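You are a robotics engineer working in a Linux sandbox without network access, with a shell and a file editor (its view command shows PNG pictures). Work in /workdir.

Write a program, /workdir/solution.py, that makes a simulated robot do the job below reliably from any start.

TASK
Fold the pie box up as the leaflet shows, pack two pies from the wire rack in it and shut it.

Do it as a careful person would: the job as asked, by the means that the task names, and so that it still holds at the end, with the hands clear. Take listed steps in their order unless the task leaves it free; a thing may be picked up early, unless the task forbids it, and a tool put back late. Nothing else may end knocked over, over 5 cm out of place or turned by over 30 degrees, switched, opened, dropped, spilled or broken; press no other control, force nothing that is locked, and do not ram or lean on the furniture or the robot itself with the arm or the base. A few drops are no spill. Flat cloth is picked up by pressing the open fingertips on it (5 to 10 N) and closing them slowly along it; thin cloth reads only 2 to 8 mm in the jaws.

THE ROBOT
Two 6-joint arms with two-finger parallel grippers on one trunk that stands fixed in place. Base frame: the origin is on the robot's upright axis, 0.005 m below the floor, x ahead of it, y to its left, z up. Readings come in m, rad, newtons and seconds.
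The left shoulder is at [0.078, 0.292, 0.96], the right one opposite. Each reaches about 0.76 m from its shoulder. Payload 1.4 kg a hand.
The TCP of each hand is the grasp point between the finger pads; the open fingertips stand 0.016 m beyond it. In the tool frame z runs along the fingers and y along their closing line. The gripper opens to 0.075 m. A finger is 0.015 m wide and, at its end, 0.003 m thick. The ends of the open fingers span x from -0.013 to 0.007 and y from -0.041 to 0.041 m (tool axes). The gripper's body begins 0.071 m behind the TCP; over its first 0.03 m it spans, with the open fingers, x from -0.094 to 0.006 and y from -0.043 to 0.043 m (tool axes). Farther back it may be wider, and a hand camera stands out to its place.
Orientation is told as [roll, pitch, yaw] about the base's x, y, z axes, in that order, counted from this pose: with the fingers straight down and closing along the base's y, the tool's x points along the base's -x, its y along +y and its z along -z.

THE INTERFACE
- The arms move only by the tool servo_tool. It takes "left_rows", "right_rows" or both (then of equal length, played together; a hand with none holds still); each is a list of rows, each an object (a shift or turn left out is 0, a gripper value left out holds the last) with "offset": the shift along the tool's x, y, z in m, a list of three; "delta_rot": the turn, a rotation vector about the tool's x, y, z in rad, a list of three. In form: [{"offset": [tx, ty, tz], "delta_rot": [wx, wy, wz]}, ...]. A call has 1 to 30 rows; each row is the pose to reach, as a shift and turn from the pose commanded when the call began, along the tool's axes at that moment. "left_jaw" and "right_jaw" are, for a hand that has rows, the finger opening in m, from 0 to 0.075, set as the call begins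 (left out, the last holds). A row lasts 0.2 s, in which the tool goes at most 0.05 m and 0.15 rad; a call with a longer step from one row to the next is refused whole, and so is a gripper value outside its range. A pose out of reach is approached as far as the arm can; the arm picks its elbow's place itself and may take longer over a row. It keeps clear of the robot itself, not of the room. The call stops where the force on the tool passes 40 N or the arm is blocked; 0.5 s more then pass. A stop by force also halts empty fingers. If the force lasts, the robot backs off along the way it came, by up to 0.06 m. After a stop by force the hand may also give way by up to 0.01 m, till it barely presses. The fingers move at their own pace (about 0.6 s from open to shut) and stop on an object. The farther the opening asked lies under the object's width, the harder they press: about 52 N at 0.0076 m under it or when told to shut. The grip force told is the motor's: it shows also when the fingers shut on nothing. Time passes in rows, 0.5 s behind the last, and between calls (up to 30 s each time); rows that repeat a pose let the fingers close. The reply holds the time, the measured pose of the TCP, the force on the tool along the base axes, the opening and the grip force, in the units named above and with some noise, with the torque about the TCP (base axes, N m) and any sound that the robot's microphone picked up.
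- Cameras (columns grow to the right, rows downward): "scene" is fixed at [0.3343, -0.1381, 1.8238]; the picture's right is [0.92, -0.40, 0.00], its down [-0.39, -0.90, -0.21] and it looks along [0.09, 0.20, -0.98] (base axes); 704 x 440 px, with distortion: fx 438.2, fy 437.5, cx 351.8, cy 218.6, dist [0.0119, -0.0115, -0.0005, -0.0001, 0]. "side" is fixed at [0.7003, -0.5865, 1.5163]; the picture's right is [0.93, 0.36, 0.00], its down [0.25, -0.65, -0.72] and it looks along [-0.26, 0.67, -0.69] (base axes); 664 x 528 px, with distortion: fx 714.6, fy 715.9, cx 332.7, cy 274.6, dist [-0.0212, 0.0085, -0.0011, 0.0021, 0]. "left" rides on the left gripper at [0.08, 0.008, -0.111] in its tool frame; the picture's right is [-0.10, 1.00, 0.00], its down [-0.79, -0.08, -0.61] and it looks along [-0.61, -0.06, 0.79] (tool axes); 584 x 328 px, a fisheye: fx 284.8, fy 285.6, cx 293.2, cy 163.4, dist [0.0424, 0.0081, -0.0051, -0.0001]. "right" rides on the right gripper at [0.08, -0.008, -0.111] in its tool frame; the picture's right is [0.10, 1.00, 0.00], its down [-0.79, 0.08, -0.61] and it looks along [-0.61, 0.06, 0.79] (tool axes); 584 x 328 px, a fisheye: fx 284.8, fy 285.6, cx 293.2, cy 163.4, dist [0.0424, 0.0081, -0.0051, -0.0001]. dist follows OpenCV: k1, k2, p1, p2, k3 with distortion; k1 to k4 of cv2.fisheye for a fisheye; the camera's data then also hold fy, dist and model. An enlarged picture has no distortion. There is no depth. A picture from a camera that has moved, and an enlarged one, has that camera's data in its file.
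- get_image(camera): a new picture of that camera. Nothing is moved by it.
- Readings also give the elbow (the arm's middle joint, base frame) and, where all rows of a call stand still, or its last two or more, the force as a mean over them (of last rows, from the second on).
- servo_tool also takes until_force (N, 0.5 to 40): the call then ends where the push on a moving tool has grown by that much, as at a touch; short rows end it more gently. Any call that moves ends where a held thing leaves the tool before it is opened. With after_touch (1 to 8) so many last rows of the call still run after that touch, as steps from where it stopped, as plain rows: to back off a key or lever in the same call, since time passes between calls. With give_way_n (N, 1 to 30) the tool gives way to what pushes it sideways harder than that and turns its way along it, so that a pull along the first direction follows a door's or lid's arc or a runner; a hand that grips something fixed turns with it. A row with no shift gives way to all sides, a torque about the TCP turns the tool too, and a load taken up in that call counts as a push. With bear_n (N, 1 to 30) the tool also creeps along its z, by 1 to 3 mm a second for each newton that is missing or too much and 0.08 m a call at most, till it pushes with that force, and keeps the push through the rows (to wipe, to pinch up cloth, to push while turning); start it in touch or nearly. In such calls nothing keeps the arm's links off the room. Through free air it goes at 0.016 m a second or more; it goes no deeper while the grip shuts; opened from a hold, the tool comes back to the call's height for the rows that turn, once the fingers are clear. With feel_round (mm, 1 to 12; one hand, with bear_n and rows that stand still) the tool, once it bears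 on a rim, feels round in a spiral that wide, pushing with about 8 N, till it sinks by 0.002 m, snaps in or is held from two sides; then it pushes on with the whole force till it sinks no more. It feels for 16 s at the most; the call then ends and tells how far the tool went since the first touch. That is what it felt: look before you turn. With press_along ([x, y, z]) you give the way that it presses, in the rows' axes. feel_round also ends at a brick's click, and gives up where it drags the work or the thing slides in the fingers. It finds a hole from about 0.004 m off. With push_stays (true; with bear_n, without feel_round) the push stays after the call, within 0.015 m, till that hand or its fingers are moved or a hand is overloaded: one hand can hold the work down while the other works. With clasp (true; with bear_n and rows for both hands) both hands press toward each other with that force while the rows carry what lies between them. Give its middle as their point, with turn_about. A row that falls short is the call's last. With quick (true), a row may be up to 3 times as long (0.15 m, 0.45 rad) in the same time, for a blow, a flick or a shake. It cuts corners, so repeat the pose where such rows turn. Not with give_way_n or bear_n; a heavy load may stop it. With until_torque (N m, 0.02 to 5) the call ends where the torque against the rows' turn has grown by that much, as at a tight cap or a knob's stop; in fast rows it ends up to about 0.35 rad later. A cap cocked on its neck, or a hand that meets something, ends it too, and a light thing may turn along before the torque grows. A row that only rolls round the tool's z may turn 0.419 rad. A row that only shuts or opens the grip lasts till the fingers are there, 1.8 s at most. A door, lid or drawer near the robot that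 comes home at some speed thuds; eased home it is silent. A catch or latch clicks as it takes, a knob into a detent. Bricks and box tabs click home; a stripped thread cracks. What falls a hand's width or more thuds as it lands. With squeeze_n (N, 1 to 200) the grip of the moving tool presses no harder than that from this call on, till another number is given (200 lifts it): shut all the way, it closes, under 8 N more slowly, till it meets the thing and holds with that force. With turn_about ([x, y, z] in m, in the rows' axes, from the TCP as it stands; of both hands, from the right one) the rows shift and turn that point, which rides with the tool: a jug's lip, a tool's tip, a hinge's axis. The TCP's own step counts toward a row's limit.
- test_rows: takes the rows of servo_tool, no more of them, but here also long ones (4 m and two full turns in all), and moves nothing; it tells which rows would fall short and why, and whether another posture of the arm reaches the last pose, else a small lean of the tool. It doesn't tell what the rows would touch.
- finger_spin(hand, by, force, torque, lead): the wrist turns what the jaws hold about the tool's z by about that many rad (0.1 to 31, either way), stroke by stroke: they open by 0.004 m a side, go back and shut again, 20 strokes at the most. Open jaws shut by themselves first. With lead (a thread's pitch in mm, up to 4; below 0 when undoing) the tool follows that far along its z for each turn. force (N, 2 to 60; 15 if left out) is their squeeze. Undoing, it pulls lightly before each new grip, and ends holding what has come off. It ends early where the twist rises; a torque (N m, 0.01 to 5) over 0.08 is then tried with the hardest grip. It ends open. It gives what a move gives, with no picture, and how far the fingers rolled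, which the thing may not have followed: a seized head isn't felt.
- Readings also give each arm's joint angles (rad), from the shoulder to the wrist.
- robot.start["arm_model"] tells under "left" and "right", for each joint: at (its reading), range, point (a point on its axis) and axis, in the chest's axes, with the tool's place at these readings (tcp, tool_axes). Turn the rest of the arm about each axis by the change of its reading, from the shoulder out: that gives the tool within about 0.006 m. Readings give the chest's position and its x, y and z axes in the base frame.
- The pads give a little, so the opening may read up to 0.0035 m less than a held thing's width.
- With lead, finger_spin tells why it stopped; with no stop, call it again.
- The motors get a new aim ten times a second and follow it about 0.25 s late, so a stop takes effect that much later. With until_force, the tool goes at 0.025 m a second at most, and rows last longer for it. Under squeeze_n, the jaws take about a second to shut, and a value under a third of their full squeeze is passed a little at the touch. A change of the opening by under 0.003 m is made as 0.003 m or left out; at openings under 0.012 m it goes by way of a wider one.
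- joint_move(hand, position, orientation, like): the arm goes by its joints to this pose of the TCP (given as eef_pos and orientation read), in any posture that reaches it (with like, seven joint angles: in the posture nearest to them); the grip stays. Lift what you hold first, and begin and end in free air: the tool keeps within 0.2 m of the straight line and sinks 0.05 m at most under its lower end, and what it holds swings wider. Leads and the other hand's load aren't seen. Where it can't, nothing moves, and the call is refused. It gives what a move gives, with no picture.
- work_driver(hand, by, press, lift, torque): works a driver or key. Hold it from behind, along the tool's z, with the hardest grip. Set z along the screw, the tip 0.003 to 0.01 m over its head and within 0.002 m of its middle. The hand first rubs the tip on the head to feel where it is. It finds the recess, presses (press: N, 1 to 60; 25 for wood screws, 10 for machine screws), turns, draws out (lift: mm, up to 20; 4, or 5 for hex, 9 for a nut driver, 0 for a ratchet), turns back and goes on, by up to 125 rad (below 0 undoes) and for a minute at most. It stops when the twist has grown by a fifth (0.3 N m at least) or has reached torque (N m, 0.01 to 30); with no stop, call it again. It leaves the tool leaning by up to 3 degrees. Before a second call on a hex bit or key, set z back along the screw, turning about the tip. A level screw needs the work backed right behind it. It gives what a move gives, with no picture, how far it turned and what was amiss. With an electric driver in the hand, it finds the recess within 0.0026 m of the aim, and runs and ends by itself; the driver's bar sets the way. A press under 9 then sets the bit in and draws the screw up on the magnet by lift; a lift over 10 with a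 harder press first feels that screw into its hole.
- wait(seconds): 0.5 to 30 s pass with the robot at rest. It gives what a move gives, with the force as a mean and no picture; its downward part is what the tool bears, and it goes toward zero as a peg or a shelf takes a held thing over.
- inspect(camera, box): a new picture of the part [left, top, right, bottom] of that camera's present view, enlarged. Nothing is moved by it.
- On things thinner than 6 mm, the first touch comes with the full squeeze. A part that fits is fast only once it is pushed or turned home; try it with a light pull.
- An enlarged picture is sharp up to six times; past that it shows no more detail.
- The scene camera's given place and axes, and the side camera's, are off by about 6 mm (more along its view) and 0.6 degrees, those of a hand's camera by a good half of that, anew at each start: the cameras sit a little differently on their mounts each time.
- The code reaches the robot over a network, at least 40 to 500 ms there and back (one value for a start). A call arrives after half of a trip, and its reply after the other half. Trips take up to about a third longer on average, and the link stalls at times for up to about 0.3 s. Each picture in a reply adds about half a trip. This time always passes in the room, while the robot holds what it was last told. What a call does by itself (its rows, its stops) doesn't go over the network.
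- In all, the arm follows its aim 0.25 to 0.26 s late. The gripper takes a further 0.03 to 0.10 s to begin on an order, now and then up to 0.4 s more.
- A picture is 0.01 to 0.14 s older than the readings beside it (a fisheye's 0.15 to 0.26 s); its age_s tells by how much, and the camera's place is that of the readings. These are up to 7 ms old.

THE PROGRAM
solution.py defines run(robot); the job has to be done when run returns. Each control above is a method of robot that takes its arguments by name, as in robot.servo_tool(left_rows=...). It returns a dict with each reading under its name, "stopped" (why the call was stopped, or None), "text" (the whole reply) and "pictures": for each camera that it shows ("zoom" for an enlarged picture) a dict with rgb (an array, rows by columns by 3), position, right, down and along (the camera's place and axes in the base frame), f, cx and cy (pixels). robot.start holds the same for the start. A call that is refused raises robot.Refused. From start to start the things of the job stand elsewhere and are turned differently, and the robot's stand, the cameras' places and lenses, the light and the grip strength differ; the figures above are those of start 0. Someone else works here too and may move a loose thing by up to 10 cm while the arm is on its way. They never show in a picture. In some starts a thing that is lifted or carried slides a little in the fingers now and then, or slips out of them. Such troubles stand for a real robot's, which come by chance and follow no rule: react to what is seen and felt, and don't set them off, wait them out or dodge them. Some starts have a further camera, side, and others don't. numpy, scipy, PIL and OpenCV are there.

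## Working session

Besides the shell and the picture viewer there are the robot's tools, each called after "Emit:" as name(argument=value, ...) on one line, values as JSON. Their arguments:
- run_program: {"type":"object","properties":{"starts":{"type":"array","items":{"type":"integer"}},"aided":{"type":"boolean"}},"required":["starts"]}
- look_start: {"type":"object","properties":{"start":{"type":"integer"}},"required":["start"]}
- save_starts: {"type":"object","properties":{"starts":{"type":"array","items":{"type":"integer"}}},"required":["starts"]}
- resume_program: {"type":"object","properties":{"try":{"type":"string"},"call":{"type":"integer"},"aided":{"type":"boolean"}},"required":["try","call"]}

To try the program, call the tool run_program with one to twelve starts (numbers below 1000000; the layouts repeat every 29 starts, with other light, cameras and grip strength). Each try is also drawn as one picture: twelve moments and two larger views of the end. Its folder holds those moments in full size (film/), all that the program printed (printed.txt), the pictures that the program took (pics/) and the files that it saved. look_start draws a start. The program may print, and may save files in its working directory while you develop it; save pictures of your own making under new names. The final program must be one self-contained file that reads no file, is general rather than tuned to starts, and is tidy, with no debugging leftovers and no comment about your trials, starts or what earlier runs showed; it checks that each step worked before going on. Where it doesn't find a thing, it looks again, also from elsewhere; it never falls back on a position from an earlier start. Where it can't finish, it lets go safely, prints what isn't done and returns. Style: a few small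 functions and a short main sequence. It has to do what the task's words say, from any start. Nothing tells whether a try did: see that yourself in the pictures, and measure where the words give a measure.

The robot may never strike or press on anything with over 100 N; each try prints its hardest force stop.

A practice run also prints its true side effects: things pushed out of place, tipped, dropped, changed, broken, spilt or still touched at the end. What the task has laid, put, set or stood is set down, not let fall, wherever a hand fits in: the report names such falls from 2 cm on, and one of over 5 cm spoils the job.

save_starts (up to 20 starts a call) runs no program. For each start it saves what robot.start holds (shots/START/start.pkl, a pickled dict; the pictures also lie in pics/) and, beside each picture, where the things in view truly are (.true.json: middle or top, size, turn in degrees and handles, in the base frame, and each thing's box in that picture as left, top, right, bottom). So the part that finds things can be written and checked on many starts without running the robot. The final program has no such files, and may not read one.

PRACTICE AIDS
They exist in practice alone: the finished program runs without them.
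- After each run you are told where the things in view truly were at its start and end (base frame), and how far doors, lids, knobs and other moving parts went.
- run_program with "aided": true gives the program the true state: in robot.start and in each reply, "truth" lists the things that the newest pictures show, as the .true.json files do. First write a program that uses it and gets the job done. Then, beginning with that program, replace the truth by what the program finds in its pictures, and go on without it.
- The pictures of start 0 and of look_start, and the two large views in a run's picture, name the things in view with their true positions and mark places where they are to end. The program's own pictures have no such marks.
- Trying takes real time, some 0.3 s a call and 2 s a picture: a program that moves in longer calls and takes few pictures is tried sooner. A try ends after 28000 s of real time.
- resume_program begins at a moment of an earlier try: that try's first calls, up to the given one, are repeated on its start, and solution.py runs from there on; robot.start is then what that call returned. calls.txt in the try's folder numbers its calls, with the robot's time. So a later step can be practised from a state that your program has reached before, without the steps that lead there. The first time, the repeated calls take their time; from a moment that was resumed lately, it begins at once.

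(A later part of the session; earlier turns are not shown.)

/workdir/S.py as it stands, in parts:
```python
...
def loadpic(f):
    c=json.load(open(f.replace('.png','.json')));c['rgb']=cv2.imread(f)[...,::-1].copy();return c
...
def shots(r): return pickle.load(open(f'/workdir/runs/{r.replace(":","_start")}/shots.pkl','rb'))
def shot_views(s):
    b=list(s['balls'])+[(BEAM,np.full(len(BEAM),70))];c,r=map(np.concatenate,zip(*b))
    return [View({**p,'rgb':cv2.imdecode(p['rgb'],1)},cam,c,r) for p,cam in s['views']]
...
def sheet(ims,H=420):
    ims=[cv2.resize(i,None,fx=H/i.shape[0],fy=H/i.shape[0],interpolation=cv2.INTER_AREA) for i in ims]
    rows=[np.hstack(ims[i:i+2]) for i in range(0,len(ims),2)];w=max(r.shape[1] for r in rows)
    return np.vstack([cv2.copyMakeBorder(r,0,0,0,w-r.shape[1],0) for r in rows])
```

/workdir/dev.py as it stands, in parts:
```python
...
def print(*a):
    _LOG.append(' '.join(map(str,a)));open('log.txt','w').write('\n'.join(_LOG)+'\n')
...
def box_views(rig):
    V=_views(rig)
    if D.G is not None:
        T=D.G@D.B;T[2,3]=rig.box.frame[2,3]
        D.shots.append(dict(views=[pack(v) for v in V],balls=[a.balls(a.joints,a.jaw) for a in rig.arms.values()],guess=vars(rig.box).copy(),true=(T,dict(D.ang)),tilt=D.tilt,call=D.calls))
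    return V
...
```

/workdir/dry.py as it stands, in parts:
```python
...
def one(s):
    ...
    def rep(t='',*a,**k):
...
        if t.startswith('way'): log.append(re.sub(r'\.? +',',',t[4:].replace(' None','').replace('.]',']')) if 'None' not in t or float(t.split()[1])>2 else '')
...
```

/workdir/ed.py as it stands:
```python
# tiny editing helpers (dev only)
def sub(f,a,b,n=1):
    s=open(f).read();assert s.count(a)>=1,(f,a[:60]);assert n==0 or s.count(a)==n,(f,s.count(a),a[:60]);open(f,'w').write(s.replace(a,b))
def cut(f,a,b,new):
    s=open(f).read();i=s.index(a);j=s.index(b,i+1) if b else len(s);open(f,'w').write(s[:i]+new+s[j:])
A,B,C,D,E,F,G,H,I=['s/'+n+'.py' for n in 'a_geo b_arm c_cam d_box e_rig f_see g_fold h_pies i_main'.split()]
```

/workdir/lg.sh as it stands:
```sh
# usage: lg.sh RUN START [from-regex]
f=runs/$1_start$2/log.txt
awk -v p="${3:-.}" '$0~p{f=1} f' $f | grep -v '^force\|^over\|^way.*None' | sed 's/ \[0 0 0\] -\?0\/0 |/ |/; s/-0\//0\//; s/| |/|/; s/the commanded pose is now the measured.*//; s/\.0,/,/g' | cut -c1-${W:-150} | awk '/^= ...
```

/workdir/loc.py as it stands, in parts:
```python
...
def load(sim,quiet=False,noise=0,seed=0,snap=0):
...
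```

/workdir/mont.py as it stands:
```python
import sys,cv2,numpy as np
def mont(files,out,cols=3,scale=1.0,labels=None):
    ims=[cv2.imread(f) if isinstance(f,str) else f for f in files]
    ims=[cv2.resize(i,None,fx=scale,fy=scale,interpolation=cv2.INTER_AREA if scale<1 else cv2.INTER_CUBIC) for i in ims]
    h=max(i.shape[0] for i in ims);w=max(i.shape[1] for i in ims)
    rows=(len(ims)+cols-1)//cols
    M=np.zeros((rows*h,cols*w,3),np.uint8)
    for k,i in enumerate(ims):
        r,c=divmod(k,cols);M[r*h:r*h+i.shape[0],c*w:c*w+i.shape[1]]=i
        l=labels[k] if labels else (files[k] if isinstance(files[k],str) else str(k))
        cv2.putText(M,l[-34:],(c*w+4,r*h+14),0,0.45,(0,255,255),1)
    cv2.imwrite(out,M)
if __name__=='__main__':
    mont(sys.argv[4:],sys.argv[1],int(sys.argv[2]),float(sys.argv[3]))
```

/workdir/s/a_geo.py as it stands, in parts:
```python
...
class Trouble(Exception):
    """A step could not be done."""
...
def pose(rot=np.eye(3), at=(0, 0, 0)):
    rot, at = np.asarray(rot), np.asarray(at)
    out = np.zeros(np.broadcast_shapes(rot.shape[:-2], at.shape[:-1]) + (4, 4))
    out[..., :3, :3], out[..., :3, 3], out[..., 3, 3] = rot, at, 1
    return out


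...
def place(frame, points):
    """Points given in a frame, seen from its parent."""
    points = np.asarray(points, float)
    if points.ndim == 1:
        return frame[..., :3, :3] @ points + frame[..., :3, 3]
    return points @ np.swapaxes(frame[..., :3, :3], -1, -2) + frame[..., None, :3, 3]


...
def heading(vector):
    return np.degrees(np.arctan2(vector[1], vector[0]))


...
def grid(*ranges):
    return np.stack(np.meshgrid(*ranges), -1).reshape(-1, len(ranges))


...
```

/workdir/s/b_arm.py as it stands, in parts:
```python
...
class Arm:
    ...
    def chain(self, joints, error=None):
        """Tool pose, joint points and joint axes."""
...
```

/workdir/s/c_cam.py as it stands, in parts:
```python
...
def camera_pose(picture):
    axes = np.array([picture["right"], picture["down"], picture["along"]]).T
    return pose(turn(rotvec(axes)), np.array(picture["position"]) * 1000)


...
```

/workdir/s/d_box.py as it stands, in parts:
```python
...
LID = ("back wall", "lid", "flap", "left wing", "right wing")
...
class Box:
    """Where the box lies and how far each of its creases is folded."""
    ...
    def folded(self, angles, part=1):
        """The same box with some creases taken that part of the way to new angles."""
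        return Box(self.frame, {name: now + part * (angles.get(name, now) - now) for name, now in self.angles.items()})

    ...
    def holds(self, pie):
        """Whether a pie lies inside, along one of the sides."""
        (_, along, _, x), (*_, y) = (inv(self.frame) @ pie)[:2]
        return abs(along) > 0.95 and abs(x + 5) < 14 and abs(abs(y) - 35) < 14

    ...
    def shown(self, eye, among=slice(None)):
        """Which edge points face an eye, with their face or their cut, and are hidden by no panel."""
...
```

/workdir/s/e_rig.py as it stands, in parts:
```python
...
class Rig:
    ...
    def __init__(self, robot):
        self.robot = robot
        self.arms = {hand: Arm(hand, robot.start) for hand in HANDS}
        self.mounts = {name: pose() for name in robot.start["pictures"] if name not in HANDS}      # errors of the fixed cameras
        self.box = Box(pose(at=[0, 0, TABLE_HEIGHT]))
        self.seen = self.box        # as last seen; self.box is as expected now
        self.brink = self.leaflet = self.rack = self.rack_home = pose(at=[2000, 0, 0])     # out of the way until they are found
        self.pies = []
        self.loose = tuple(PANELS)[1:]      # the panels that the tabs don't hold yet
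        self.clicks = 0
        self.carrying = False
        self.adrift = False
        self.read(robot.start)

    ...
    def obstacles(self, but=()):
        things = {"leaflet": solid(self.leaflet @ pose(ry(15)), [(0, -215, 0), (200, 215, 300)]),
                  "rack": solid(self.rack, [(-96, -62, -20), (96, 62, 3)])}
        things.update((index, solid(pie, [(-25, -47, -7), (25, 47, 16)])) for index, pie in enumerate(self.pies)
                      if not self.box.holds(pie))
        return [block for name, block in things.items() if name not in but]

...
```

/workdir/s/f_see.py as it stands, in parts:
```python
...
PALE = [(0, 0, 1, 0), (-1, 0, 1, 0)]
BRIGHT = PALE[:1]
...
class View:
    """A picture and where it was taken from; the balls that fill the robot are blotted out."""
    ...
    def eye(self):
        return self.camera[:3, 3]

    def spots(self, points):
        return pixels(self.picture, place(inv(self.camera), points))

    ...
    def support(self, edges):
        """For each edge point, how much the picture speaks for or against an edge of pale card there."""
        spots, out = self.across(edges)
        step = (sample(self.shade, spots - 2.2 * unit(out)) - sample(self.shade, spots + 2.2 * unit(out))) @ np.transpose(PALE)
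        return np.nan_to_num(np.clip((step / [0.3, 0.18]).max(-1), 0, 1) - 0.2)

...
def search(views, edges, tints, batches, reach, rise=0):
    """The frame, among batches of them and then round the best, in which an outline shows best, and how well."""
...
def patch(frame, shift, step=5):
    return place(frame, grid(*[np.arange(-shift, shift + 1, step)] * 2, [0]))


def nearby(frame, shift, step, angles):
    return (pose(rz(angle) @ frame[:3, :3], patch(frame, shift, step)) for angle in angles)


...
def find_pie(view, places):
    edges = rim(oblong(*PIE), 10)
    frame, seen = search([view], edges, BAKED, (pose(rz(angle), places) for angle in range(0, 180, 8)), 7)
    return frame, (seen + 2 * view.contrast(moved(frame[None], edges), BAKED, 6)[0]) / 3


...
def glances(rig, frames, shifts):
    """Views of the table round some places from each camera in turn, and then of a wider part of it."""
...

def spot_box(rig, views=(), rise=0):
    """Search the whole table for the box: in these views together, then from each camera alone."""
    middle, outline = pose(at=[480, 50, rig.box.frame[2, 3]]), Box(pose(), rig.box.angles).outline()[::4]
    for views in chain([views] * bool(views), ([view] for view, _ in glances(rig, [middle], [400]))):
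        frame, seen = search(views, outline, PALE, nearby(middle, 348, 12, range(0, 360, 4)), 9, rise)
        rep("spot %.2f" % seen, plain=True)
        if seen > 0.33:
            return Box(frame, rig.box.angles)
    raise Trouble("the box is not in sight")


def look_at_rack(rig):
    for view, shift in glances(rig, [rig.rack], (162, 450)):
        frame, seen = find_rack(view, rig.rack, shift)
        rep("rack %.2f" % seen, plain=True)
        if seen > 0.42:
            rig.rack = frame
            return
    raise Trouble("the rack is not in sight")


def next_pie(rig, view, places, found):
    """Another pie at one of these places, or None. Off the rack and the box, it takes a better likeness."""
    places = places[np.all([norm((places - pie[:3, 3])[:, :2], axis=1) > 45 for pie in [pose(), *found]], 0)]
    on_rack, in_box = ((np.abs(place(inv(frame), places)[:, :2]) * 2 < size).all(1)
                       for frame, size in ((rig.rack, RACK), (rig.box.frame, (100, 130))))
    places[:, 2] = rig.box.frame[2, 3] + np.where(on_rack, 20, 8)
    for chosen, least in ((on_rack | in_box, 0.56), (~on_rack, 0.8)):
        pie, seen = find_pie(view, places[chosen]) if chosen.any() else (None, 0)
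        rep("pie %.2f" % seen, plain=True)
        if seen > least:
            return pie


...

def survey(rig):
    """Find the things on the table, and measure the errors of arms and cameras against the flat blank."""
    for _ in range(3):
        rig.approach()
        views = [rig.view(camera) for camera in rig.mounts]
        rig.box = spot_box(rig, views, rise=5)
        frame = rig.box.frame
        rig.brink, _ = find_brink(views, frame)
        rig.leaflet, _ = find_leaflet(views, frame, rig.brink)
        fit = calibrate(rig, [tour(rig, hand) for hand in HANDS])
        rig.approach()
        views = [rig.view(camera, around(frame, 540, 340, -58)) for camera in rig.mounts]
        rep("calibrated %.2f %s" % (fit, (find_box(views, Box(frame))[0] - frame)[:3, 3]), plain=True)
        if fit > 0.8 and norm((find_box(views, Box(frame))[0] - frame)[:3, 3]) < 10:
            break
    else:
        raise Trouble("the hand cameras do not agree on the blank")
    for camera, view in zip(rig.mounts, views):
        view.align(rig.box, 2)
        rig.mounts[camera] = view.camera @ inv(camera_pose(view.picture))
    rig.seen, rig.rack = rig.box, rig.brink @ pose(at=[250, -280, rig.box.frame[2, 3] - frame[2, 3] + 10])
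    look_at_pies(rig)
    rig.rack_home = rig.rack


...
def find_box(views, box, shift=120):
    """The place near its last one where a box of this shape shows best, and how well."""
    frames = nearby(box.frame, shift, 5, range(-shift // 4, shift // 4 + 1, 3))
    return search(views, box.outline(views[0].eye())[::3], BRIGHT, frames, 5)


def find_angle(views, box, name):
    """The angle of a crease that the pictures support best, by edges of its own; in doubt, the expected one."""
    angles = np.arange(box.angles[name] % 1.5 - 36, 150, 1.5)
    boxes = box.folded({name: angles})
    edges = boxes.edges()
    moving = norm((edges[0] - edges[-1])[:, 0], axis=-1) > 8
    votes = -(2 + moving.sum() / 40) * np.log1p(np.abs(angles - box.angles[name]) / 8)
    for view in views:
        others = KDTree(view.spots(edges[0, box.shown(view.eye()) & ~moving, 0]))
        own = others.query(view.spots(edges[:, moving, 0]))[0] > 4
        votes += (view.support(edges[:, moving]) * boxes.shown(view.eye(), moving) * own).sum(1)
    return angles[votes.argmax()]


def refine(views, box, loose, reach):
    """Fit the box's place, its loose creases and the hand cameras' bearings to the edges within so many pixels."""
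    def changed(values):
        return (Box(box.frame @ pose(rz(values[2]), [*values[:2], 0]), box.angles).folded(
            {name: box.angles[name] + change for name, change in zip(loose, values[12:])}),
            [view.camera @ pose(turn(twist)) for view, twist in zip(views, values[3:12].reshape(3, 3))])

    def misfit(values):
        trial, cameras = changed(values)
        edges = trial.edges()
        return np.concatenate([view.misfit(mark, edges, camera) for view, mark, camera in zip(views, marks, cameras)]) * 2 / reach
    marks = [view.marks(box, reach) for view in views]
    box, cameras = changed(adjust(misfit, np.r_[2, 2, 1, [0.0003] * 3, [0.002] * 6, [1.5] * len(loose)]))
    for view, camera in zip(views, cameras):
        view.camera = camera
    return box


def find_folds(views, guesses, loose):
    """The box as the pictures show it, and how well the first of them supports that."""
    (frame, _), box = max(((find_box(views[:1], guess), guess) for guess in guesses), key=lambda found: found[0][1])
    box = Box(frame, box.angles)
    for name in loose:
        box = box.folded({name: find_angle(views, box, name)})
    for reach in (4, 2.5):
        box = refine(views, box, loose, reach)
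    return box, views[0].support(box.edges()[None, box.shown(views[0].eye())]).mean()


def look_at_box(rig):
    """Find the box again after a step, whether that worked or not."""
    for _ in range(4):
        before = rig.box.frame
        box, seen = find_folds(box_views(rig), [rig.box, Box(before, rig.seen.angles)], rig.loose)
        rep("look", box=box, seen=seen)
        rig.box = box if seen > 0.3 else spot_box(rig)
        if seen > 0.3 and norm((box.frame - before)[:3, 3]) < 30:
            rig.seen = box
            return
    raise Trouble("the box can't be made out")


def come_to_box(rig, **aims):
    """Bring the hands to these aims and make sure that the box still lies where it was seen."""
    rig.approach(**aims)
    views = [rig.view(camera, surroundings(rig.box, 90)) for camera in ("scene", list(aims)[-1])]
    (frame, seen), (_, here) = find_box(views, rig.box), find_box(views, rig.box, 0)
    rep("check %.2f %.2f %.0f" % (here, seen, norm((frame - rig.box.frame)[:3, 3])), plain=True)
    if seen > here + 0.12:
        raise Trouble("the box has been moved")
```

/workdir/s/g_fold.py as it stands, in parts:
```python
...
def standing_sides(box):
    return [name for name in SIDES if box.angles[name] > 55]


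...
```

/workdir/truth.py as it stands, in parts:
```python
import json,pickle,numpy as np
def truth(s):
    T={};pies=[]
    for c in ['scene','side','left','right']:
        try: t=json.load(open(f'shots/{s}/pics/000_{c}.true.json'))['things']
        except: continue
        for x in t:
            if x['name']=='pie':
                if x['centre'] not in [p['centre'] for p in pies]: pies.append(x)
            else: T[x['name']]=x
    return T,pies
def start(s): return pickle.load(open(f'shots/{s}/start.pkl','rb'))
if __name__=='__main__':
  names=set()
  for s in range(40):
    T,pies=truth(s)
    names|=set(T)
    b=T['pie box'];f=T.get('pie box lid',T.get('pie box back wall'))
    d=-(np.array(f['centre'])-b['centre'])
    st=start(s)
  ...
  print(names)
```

```bash
cd /workdir && sh lg.sh 068 42 "== pull_rack"; sh lg.sh 068 53 "== roll_front"; sh lg.sh 068 55 "== pull_rack"
```

```text
== pull_rack () ck901 dragged c908 [0 -1 0] 0/0 |e[3 1 2] w0 P[-1 -4 -12]; look 0.55 err(0 1 0 LB89>82) c916 [0 -1 0] 0/0 |; rack 0.71; pie 1.00; pie 1.00; 
== pack_pie () ck925 plan 0.53 [r, 0.53, 90, 0, 1]; hover 0.94 [ 1.  -0.  -0.  -2.5]; pie 5.0 c933 [0 -1 0] 0/0 |e[0 2 0] w41 P[0 0 0]; NOTE c934 ['stopped in row 5 (right hand): the held thing left the tool; ; TROUBLE stopped in row 5 (right hand): the held thing left the tool; ; look 0.55 err(0 1 0 LB89>82) c945 [0 -1 0] 0/0 |; rack 0.67; pie 1.00; pie 0.98; 
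== pack_pie () ck954 plan 0.46 [r, 0.46, 90, 0, 1]; hover 0.95 [ 1.  -0.   0.4 -2.1]; pie 3.9 c962 [0 -1 0] 0/0 |e[1 -1 0] w42 P[0 0 0]; NOTE c964 ['stopped in row 14 (right hand): the held thing left the tool; ; TROUBLE stopped in row 14 (right hand): the held thing left the tool; ; look 0.51 err(0 1 0 LB89>82) c976 [0 -1 0] 0/0 |; rack 0.68; pie 1.00; pie 0.39; pie 0.79; pie 0.25; pie 0.38; pie 0.41; pie 0.33; pie 0.48; pie 0.49; pie 0.44; EXC error("OpenCV(4.12.0) /io/opencv/modules/imgproc/src/imgwarp.cpp:1713: error: (-215:Assertion failed) dst.cols < SHRT_MAX && dst.rows < SHRT_MAX &; END [('68 20 66', 1), ('208 82 26', 0)] LS92 LF90 LB89 RB90 FW89 WT91 IW88 BW27 LID0 FL55 LW88 RW90 RS90 RF90; 

== roll_front () ck554 plan 2.01 [r, 0.28, 30, -1, l, 0.28, -32, 0, 0, -18, 0]; repinch c600 [1 1 0] 0/0 |LF90 WT84 IW80 |e[-5 2 4] w18 P[1 0 0]; repinch c602 [0 1 0] 0/0 |WT81 IW83 |e[-3 3 5] w16 P[0 0 -1]; repinch c604 [0 1 0] 0/0 |IW85 |e[-4 2 5] w16 P[0 0 -1]; repinch c606 [0 1 0] 0/0 |RF92 WT76 IW91 |e[-3 2 5] w15 P[0 0 -1]; repinch c608 [0 1 0] 0/0 |WT72 IW98 |e[-3 2 5] w13 P[0 0 -1]; pinch c610 [0 1 0] 0/0 |RF90 WT69 IW111 |e[-1 2 5] w9 P[0 0 -1]; NOTE c612 ['heard: click, click']; stroked c612 [0 1 0] 0/0 |WT81 IW99 |e[0 -3 -7] w10 P[1 0 -17]; look 0.57 err(-2 0 0 WT81>61 IW98>122) c621 [0 1 0] 0/0 |; 
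== press_tabs () ck622 plan 0.01 [l, 0.01, -90, 0, -1]; tab c630 [1 0 0] 0/0 |WT90 IW90 |e[-1 -2 -2] w0 P[0 0 -21]; tab c635 [1 0 0] 0/0 |e[1 -2 -3] w0 P[0 0 -20]; look 0.54 err(-1 0 0) c642 [1 0 0] 0/0 |; 
== tip_box ('back wall', 84) ck643 way 1.6 [385 190 -97]; plan 0.00 [l, 0, right side, 20, 0, 1]; led c650 [2 16 1] -10/1 |RS92 |e[-4 -7 0] w2 P[0 1 0]; look 0.49 err(0 -1 0) c658 [3 -6 0] 3/0 |; plan 2.16 [l, 2.16, left side, 0, 15, 1]; led c667 [-1 1 0] 0/0 |BW3 LID-3 |e[0 -1 -1] w2 P[0 0 1]; look 0.29 err(0 0 0 BW9>-2 LID-3>2) c676 [-3 1 8] 0/6 |BW9; spot 0.24; spot 0.20; spot 0.25; EXC Trouble('the box is not in sight') [('run', 1702), ('main', 1707), ('job', 1612), ('raise_lid', 1590), ('attempt', 1558), ('look_at_box', 1029), (; END [('184 235 18', 0), ('171 323 18', 0)] LS92 RS92 LF90 RF90 LB90 RB90 FW90 BW9 LID-3 FL-0 LW0 RW0 WT90 IW89; 

== pull_rack () ck891 dragged c898 [1 0 0] 0/0 |e[0 -4 4] w0 P[1 -3 -13]; look 0.49 err(-1 0 0) c906 [1 0 0] 0/0 |; rack 0.84; pie 1.00; pie 1.00; 
== pack_pie () ck915 plan 0.50 [r, 0.5, 90, 10, -1]; hover 0.97 [1.  0.  1.7 0.8]; pie 3.9 c923 [1 0 0] 0/0 |e[1 1 0] w42 P[0 0 0]; NOTE c924 ['stopped in row 5 (right hand): the held thing left the tool; ; TROUBLE stopped in row 5 (right hand): the held thing left the tool; ; look 0.49 err(-1 0 0) c935 [1 0 0] 0/0 |; rack 0.85; pie 1.00; pie 1.00; 
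== pack_pie () ck944 plan 0.45 [r, 0.45, 90, 10, -1]; hover 0.98 [1.  0.  1.6 1.4]; pie 4.3 c952 [1 0 0] 0/0 |e[2 2 0] w42 P[0 0 0]; set c956 [1 0 0] 0/0 |e[0 1 2] w42 P[0 0 0]; look 0.48 err(-1 0 0) c965 [1 0 0] 0/0 |; rack 0.84; pie 1.00; pie 0.97; 
== pack_pie () ck974 way 0.3 [385 150 -73]; plan 0.00 [l, 0, left side, -20, 0, -1]; led c981 [-111 31 0] 0/0 |e[1 -1 -1] w2 P[0 0 0]; look 0.50 err(-1 1 0) c989 [5 0 0] -1/0 |; plan 0.34 [l, 0.34, 90, 0, 1] check 0.28 0.28 13; hover 0.32 [-0.   1.  36.9 17.9]; TROUBLE the pie has been moved c994 [1 -1 0] 0/0 |e[0 1 3] w75 P[0 0 -1] |e[0 2 -2] w0 P[0 0 2]; look 0.50 err(-1 1 0) c1003 [1 -1 0] 0/0 |; rack 0.84; pie 1.00; pie 0.82; 
== pack_pie () ck1012 way 0.4 [360 150 -85]; plan 0.00 [l, 0, right side, 20, 0, 1]; led c1019 [-10 -23 0] -10/0 |LID-0 |e[-1 2 1] w2 P[0 0 -1]; look 0.42 err(-1 1 0) c1027 [0 2 0] 1/0 |; plan 0.36 [l, 0.36, 90, 0, 1]; hover 0.93 [  1.   -0.2 -21.7  -0.8]; TROUBLE the pie has been moved c1032 [1 -1 0] 0/0 |e[0 -1 3] w75 P[0 0 -1] |e[0 2 -1] w0 P[0 0 1]; look 0.42 err(-1 0 0) c1041 [1 -1 0] 0/0 |; rack 0.84; pie 1.00; pie 0.79; 
== pack_pie () ck1050 way 0.4 [385 110 -85]; plan 0.00 [l, 0, right side, 20, 0, 1]; led c1057 [42 15 0] 0/0 |e[-2 -3 2] w2 P[0 0 -1]; look 0.42 err(-1 1 0) c1065 [-1 -3 0] 0/0 |; plan 0.33 [l, 0.33, 90, 0, 1]; hover 0.88 [  1.   -0.   15.8 -48.9]; TROUBLE the pie has been moved c1070 [2 -1 0] 0/0 |e[-1 -1 2] w75 P[0 0 -1] |e[0 1 -1] w0 P[0 0 1]; look 0.42 err(-1 1 0) c1079 [1 -1 0] 0/0 |; rack 0.84; pie 1.00; pie 0.81; 
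== pack_pie () ck1088 way 0.6 [360 150 -85]; plan 0.00 [l, 0, right side, 20, 0, 1]; led c1095 [-36 -19 0] -1/0 |e[3 0 1] w2 P[0 0 -1]; look 0.43 err(-1 0 0) c1103 [4 -1 0] 0/0 |; plan 0.59 [l, 0.59, 90, 20, 1]; hover 0.66 [  1.   -0.  -18.3  27.1]; TROUBLE the pie has been moved c1108 [1 0 0] 0/0 |e[-1 0 1] w75 P[0 0 0] |e[1 0 0] w0 P[0 0 0]; EXC RuntimeError('enough') [('run', 1702), ('main', 1707), ('job', 1612), ('pack_pies', 1601), ('attempt', 1554), ('rep', 1664)]; END [('-6 33 16', 0), ('230 182 27', 0)] LS92 RS92 LF90 RF90 LB90 RB90 FW90 WT90 BW24 LID-0 LW89 RW90 FL56 IW89; 
```

```bash
cd /workdir && python3 -c "
import cv2,numpy as np
ims=[cv2.imread(f'runs/068_start{s}/snaps.jpg') for s in (12,31,53)]
T=[]
for im in ims:
    t=[im[y:y+316,x:x+400] for y in range(0,im.shape[0],316) for x in range(0,im.shape[1],400)]
    t=[a for a in t if a.mean()>5];T+=t[-3:]
T=T[-6:] if len(T)>6 else T+[0*T[0]]*(6-len(T))
cv2.imwrite('v/a.jpg',np.vstack([np.hstack(T[:3]),np.hstack(T[3:6])]))"; awk '/== shut_lid/{n++} n==1' runs/068_start12/log.txt | grep "^force" | sed 's/force c//' | tr '\n' ';'; echo; awk '/== shut_lid/{n++} n==1' runs/068_start31/log.txt | grep "^force" | sed 's/force c//' | tr '\n' ';'; echo; awk '/== shut_lid/{n++} n==1' runs/060_start1/log.txt | sed 's/force c//' | cut -c1-120| tr '\n' ';'
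```

```text
845 [2 -2 0] -0/0 |BW31 |e[-2 1 0] w30 P[1 0 0];846 [2 -2 0] -0/0 |BW39 |e[-1 2 -1] w55 P[1 0 0];847 [2 -2 0] -0/0 |BW48 |e[-2 -2 -1] w74 P[1 0 0];848 [2 -2 0] -0/0 |BW60 LID3 |e[-2 -1 -2] w74 P[2 1 0];849 [2 -2 0] -0/0 |BW73 LID5 |e[-2 1 1] w74 P[2 0 0];850 [2 -2 0] -0/0 |BW87 |e[0 0 2] w74 P[1 0 0];851 [2 -2 0] -0/0 |BW90 LID7 |e[-2 -1 1] w74 P[2 0 -1];852 [2 -2 0] -0/0 |LID14 |e[-3 -1 -1] w74 P[3 1 -1];853 [2 -2 0] -0/0 |LID21 |e[-1 1 1] w74 P[3 0 -1];854 [2 -2 0] -0/0 |LID30 |e[0 2 2] w74 P[3 0 -1];855 [2 -2 0] -0/0 |LID37 |e[-2 1 2] w74 P[4 1 -2];856 [2 -2 0] -0/0 |LID40 |e[-5 0 5] w74 P[6 1 -5];859 [5 -1 5] -1/4 |LB101 RB100 |e[0 2 16] w71 P[14 3 -18];863 [30 2 0] -5/0 | |e[3 4 0] w71 P[1 -1 -11];866 [44 -5 0] -4/0 |LB98 RB98 LID35 |e[-5 -8 -13] w71 P[2 -1 -4];869 [53 -4 0] -4/0 |LB92 RB92 BW88 LID26 |e[-1 -3 -7] w71 P[0 1 3];872 [53 -4 0] -4/0 | |e[2 -1 -2] w71 P[-1 1 4] |e[2 1 -1] w0 P[-1 0 -1];873 [53 -4 0] -4/0 | |e[3 2 4] w71 P[-1 1 2] |e[-2 -4 -3] w0 P[0 0 0];874 [53 -4 0] -4/0 | |e[2 0 4] w71 P[-1 0 1] |e[0 1 1] w0 P[0 0 0];875 [53 -4 0] -4/0 |BW86 |e[1 0 3] w71 P[0 0 1] |e[-2 -2 -3] w0 P[0 0 0];876 [53 -4 0] -4/0 | |e[1 -1 2] w71 P[0 0 0] |e[-2 1 5] w0 P[-1 0 -1];877 [53 -4 0] -4/0 | |e[0 -2 1] w71 P[1 0 0] |e[-1 1 2] w0 P[-1 0 -1];878 [53 -4 0] -4/0 | |e[0 -2 -1] w71 P[1 0 0] |e[-2 -1 -1] w0 P[0 0 0];879 [53 -4 0] -4/0 | |e[0 -1 0] w71 P[1 1 0] |e[-1 0 -1] w0 P[0 0 0];880 [53 -4 0] -4/0 | |e[1 1 0] w71 P[1 0 0] |e[-2 -1 -2] w0 P[0 0 0];881 [53 -4 0] -4/0 | |e[-3 0 0] w71 P[0 0 0] |e[-3 0 5] w0 P[0 0 0];882 [53 -4 0] -4/0 | |e[0 5 5] w67 P[1 0 -1] |e[-1 0 1] w0 P[0 0 0];883 [53 -4 0] -4/0 |BW90 |e[1 2 3] w67 P[1 0 -2] |e[0 0 -1] w0 P[0 0 0];884 [53 -4 0] -5/0 |LID29 |e[0 2 3] w62 P[1 -1 -2] |e[0 -3 -2] w0 P[0 0 0];885 [53 -4 0] -5/0 | |e[-1 2 3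] w62 P[1 0 -3] |e[-2 -4 -3] w0 P[0 1 0];886 [53 -4 0] -5/0 |LID34 |e[-2 2 2] w58 P[1 -1 -4] |e[-1 1 1] w0 P[0 0 0];887 [54 -4 0] -5/0 |LID37 |e[-2 1 3] w58 P[2 -1 -5] |e[-2 2 1] w0 P[0 0 0];888 [54 -4 0] -5/0 | |e[-1 1 3] w55 P[2 0 -6] |e[-1 3 0] w0 P[0 0 0];889 [57 -4 0] -4/0 | |e[1 1 3] w55 P[2 0 -6] |e[-1 0 0] w0 P[0 0 0];890 [57 -4 0] -4/0 |LID40 FL55 |e[0 1 3] w55 P[2 0 -7] |e[-1 -4 -3] w0 P[0 0 0];891 [57 -4 0] -4/0 | |e[0 1 2] w51 P[2 0 -8] |e[-3 0 2] w0 P[0 0 0];892 [58 -4 0] -4/0 | |e[-2 1 5] w51 P[2 0 -9];893 [58 -4 0] -4/0 | |e[-2 0 6] w45 P[3 0 -11];
914 [16 -5 0] -1/0 |BW-0 LID18 RW96 |e[-3 9 11] w30 P[17 -12 -13];915 [17 -5 0] -1/0 |LID29 FL47 RW112 |e[0 -3 6] w54 P[11 -8 -10];916 [17 -5 0] -1/0 |LID38 RW92 |e[-1 -3 -3] w74 P[9 -6 -8];919 [17 -5 0] -1/0 |LID54 FL30 |e[2 -2 6] w75 P[9 -4 -12];920 [17 -4 0] -2/0 |LID60 FL34 |e[-2 6 2] w75 P[14 -4 -14];923 [18 -5 0] -2/0 |LID67 |e[-17 5 3] w75 P[31 -8 -12];926 [18 -5 0] -2/0 | |e[-23 4 4] w75 P[35 -8 -12];929 [32 -5 0] -2/0 | |e[-18 4 5] w75 P[33 -7 -10];
```

View /workdir/v/a.jpg

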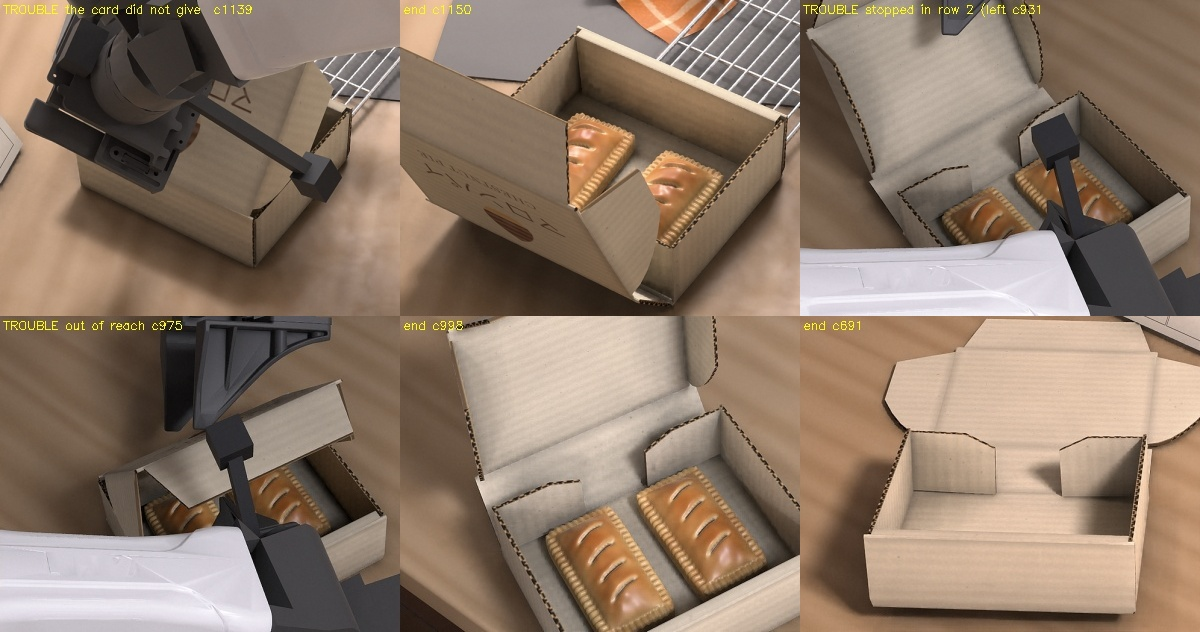

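```bash
cd /workdir; ls runs/068_start53/pics | tail -12 | grep png; cat > q.py <<'E'
from S import *
sh=shots('068:53')[-1];V=shot_views(sh);ck=pickle.loads(list(pickle.load(open('runs/068_start53/ck.pkl','rb')).values())[-1])
L=ck['rig']['leaflet'];ims=[]
for v in V[:2]:
    im=v.picture['rgb'][...,::-1].copy()
    for p in v.spots(place(L,grid([0],range(-215,216,10),[0]))): cv2.circle(im,np.int32(p),1,(0,0,255),-1)
    ims.append(im)
cv2.imwrite('v/a.jpg',sheet(ims,380))
E
python3 q.py
```

```text
735_left.png
736_right.png
740_zoom.png
744_right.png
748_left.png
751_zoom.png
```

View /workdir/v/a.jpg

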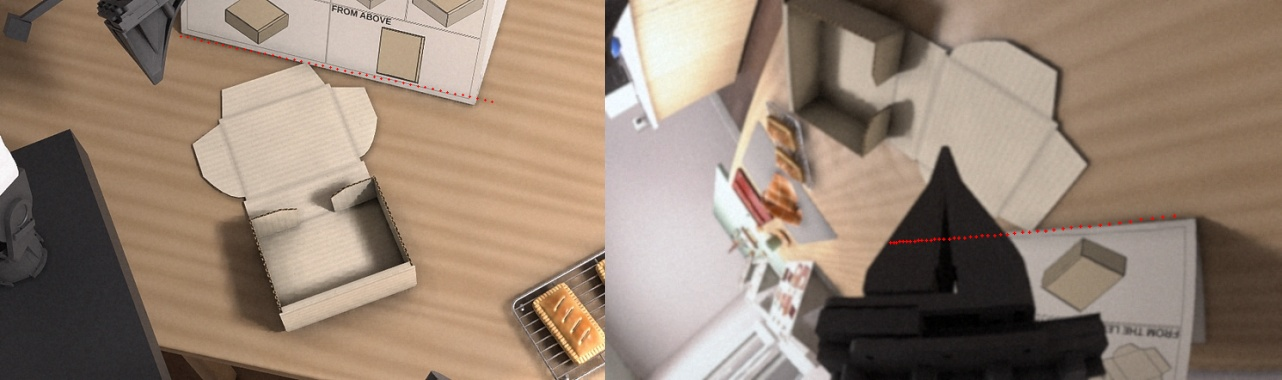

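```bash
cd /workdir && cat > q.py <<'E'
from S import *
for s in (31,34,42,55):
    last=None
    for t,c in pickle.load(open(f'runs/068_start{s}/ck.pkl','rb')).items():
        c=pickle.loads(c);r=c['rig']['rack']
        if last is None or norm(r-last)>2: print(s,c['D']['calls'],r[:3,3].round(),round(heading(r[:,0])),round(r[2,3]-c['box']['frame'][2,3],1),end='; ')
        last=r
    print()
print(truth(12)[0]['wire rack'],truth(12)[1][0])
E
python3 q.py; grep -n "^9[0-2][0-9] " runs/068_start34/calls.txt | grep -v servo | head -12 | tr '\n' ';'; ls runs/068_start34/pics | grep png | tail -22 | tr '\n' ' '
```

```text
31 151 [727. 118. 749.] 113 10.0; 31 825 [597. 267. 749.] 104 10.0; 31 903 [723. 121. 749.] 103 10.0; 
34 155 [ 652. -119.  740.] 7 10.0; 34 815 [ 514. -112.  740.] -59 10.0; 34 922 [ 595. -133.  740.] -86 10.0; 34 942 [ 613. -117.  740.] -69 10.0; 34 962 [ 617. -111.  740.] -72 10.0; 
42 172 [ 671. -124.  741.] 49 10.0; 42 925 [ 496. -167.  741.] 46 10.0; 
55 154 [561. -61. 752.] 21 10.0; 55 915 [519. -82. 752.] 21 10.0; 
{'name': 'wire rack', 'centre': [0.425, -0.138, 0.734], 'size': [0.122, 0.189, 0.014], 'yaw': 130.0, 'tilt': 1, 'foot_top_z': [0.726, 0.742], 'box': [195, 36, 339, 170]} {'name': 'pie', 'centre': [0.391, -0.166, 0.755], 'size': [0.05, 0.094, 0.027], 'yaw': -136.0, 'tilt': 1, 'foot_top_z': [0.741, 0.769], 'box': [297, 140, 336, 161]}
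900:900 1912.0 s wait;901:901 1912.1 s inspect;902:902 1913.9 s wait;914:914 1940.0 s wait;915:915 1940.1 s inspect;916:916 1940.4 s get_image;917:917 1940.6 s get_image;920:920 1954.0 s wait;921:921 1954.1 s inspect;922:922 1956.0 s wait;909_zoom.png 910_right.png 911_right.png 916_zoom.png 924_zoom.png 925_left.png 926_right.png 930_zoom.png 934_zoom.png 938_zoom.png 939_right.png 940_right.png 954_zoom.png 955_left.png 956_right.png 960_zoom.png 964_zoom.png 978_zoom.png 979_left.png 980_right.png 984_zoom.png 999_zoom.png 
```

```bash
cd /workdir && cat > q.py <<'E'
from S import *
fs=sorted(glob.glob('runs/068_start34/pics/*zoom.png'),key=lambda f:int(f.split('/')[-1].split('_')[0]))
P=np.array([600,-120,740.]);ims=[];last=None
for f in fs:
    p=loadpic(f);v=View(p,camera_pose(p),np.zeros((0,3)),[]);c=v.spots(P)/np.array(p['rgb'].shape[1::-1])
    if abs(c-.5).max()>.3: continue
    X,Y=np.meshgrid(np.arange(790,380,-1.6),np.arange(90,-320,-1.6),indexing='ij');m=v.spots(np.stack([X,Y,0*X+740],-1)).astype(np.float32)
    im=cv2.remap(p['rgb'][...,::-1],m[...,0],m[...,1],1);cv2.putText(im,f.split('/')[-1][:4],(3,13),0,.5,(255,0,0));ims.append(im)
print(len(ims));ims=ims[2::2][:10];ims+=[0*im]*(10-len(ims))
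cv2.imwrite('v/a.jpg',np.vstack([np.hstack(ims[:5]),np.hstack(ims[5:])]))
E
python3 q.py
```

```text
16
```

View /workdir/v/a.jpg

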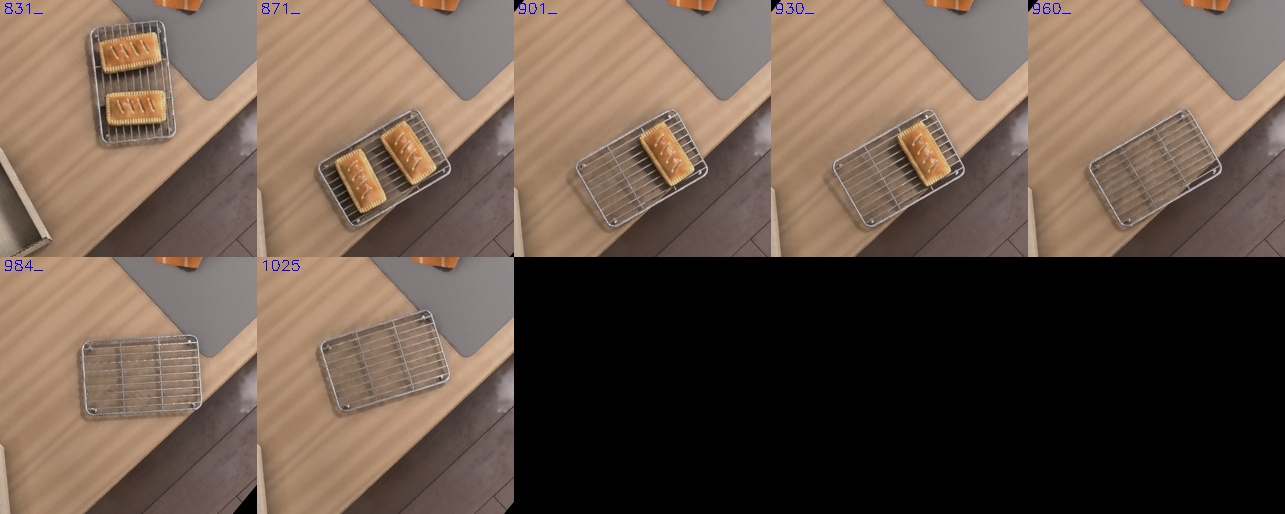

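```bash
cd /workdir && cp -r s old/s_068
cat > e1.py <<'E'
from ed import *
# pies: loose ones and packed ones
sub(E,"        self.pies = []\n","        self.pies, self.packed = [], []     # the loose ones, and those in the box in its own frame\n")
sub(E,''' for index, pie in enumerate(self.pies)
                      if not self.box.holds(pie))''',' for index, pie in enumerate(self.pies))')
cut(F,"def next_pie(","def survey(",'''def next_pie(rig, view, found):
    """Another pie, or None. Off the rack and the box, it takes a better likeness."""
    usual = np.r_[place(rig.rack, grid(range(-85, 86, 5), range(-50, 51, 5), [10])), patch(rig.box.frame, 55) + [0, 0, 8]]
    for places, least in ((usual, 0.56), (patch(rig.rack, 330) - [0, 0, 4], 0.82)):
        for pie in found:
            places = places[norm(places - pie[:3, 3], axis=1) > 48]
        pie, seen = find_pie(view, places)
        rep("pie %.2f" % seen, plain=True)
        if seen > least:
            return pie


def look_at_pies(rig):
    look_at_rack(rig)
    found = []
    for view, _ in glances(rig, [rig.rack, rig.box.frame], (60, 300)):
        while (pie := next_pie(rig, view, found)) is not None:
            found.append(pie)
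            if len(found) == 2:
                rig.pies = [pie for pie in found if not rig.box.holds(pie)]
                rig.packed = [inv(rig.box.frame) @ pie for pie in found if rig.box.holds(pie)]
                return
    raise Trouble("a pie is not in sight")


''')
cut(F,"def spot_box(","def look_at_rack(",'''def spot_box(rig, views=(), rise=0):
    """Search the whole table for the box: in these views together, then from each camera alone."""
    middle, outline = pose(at=[480, 50, rig.box.frame[2, 3]]), Box(pose(), rig.box.angles).outline()[::4]
    found = []
    for views in chain([views] * bool(views), ([view] for view, _ in glances(rig, [middle], [400]))):
        found.append(search(views, outline, BRIGHT if standing_sides(rig.box) else PALE, nearby(middle, 348, 12, range(0, 360, 4)), 9, rise))
        rep("spot %.2f" % found[-1][1], plain=True)
        if found[-1][1] > 0.36:
            break
    return Box(max(found, key=lambda one: one[1])[0], rig.box.angles)


''')
cut(F,"def find_angle(","def refine(",'''def find_angles(views, box, names, step, last):
    """The angles of some creases that the pictures support best, by edges of their own; in doubt, the expected ones."""
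    expected = [box.angles[name] for name in names]
    angles = grid(*[np.arange(angle % step - last // 4 // step * step, last, step) for angle in expected])
    boxes = box.folded(dict(zip(names, angles.T)))
    edges = boxes.edges()
    moving = norm((edges[0] - edges[-1])[:, 0], axis=-1) > 8
    votes = -(2 + moving.sum() / 40) * np.log1p(norm(angles - expected, axis=1) / 8)
    for view in views:
        others = KDTree(view.spots(edges[0, box.shown(view.eye()) & ~moving, 0]))
        own = others.query(view.spots(edges[:, moving, 0]))[0] > 4
        votes += (view.support(edges[:, moving]) * boxes.shown(view.eye(), moving) * own).sum(1)
    return box.folded(dict(zip(names, angles[votes.argmax()])))


''')
cut(F,"def find_folds(","def come_to_box(",'''def find_folds(views, guesses, loose):
    """The box as the pictures show it, and how well the first of them supports that."""
    (frame, _), box = max(((find_box(views[:1], guess), guess) for guess in guesses), key=lambda found: found[0][1])
    box = Box(frame, box.angles)
    if loose == LID:
        box = find_angles(views, box, LID[:2], 3, 96)
    for name in loose:
        box = find_angles(views, box, [name], 1.5, 150)
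    for reach in (4, 2.5):
        box = refine(views, box, loose, reach)
    return box, views[0].support(box.edges()[None, box.shown(views[0].eye())]).mean()


def look_at_box(rig):
    """Find the box again after a step, whether that worked or not."""
    for _ in range(4):
        before = rig.box.frame
        box, seen = find_folds(box_views(rig), [rig.box, Box(before, rig.seen.angles)], rig.loose)
        rep("look", box=box, seen=seen)
        rig.box = box if seen > 0.22 else spot_box(rig)
        if seen > 0.22 and norm((box.frame - before)[:3, 3]) < 30:
            rig.seen = box
            return
    raise Trouble("the box can't be made out")


''')
E
python3 e1.py; cat trk.py; cat dry.py
```

```text
from S import *
def test(r,idx=None):
    last=None;E=[];Q=[]
    for i,s in enumerate(shots(r)):
        if s['tilt']>5: break
        T,A=s['true'];g=Box(**s['guess']);prev=last;last=Box(T,A)
        if idx is not None and i not in idx: continue
        V=shot_views(s);V=[V[0]]+V[-2:]
        locked=A['wall top']>85 and A['inner wall']>80 and A['front wall']>85
        if locked: g=g.folded(dict.fromkeys(FRONT+SIDES+EARS,90))
        b,q=find_folds(V,[g]+([Box(g.frame,prev.angles)] if prev else []),LID if locked else list(PANELS)[1:])
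        d=diff(T,b.frame)[[0,1,3]];E.append(d);Q.append(q)
        bad=' '.join('%s%.0f>%.0f'%(SH[k],A[k],b.angles[k]) for k in A if abs(A[k]-b.angles[k])>(2 if k in SIDES else 4))
        if bad or abs(d).max()>2: print(r,i,np.round(d,1),'%.2f'%q,bad,flush=True)
    print(r,len(E),'mean',np.mean(E,0),'max',np.abs(E).max(0),'q %.2f'%min(Q),flush=True)
    return V,b
if __name__=='__main__':
    for r in sys.argv[1:]: test(r)
# dry run with an ideal robot: checks planning and placement over layouts
import S
from S import *
from multiprocessing import Pool
import warnings,traceback;warnings.simplefilter('ignore')
def one(s):
    log=[];t0=time.time();rig=dryrig(s)
    def play(tracks,loads={},**o):
        for h,t in tracks.items():
            a=rig.arms[h];a.goal=a.joints=a.order=t[-1];a.jaw=o.get(h+'_jaw',a.jaw/1000)*1000
            if o.get('squeeze_n',200)<20: a.jaw=44
    rig.take=lambda h:0;rig.clicks=2;rig.play=play;rig.wait=lambda s:0
    for a in rig.arms.values(): a.error[9:12]=np.random.default_rng(s).normal(0,.04,3)
    def rep(t='',*a,**k):
        if t.startswith('=='): log.append(' '+t[3:7]+''.join(w[0].upper() for w in re.findall('[a-z]+',t[t.index('('):])))
        if t.startswith('way'): log.append(re.sub(r'\.? +',',',t[4:].replace(' None','').replace('.]',']')) if 'None' not in t or float(t.split()[1])>2 else '')
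        if t.startswith('TROUBLE'): log.append('!'+','.join(f.name for f in traceback.extract_tb(sys.exc_info()[2])[1:])+str(spot_of(rig.box).round()))
    S.rep=rep;S.look_at_box=S.look_at_pies=S.look_at_rack=lambda r:0;S.attempt.__kwdefaults__['looks']=();S.come_to_box=lambda r,**a:r.approach(**a);rig.view=lambda *a:0;rig.rack_home=rig.rack
    S.find_pie=lambda v,P:(min(rig.pies,key=lambda p:norm(p[:3,3]-P.mean(0))),1)
    def pr(r):
        P,R=list(r.pies),r.rack;yield from PR(r);r.pies=[p if r.box.holds(p) else r.rack@inv(R)@p for p in P]
    S.pull_rack=pr
    def cr(r,n):
        yield from CR(r,n)
        r.box=r.box.folded({n:{0:13,13:38,38:70,70:87.5}[r.box.angles[n]]})
    try: job(rig)
    except Trouble as e: log.append(' FAIL:%s'%str(e).replace(' ','_'))
    return f"{s} t{time.time()-t0:.0f} br{heading(rig.brink[:,0]):.0f}:"+re.sub(r' [a-zA-Z_]+(?= |$)','',''.join(log))
PR=pull_rack
for r in Pool(2).imap(one,eval(sys.argv[1])): print(r,flush=True)
```

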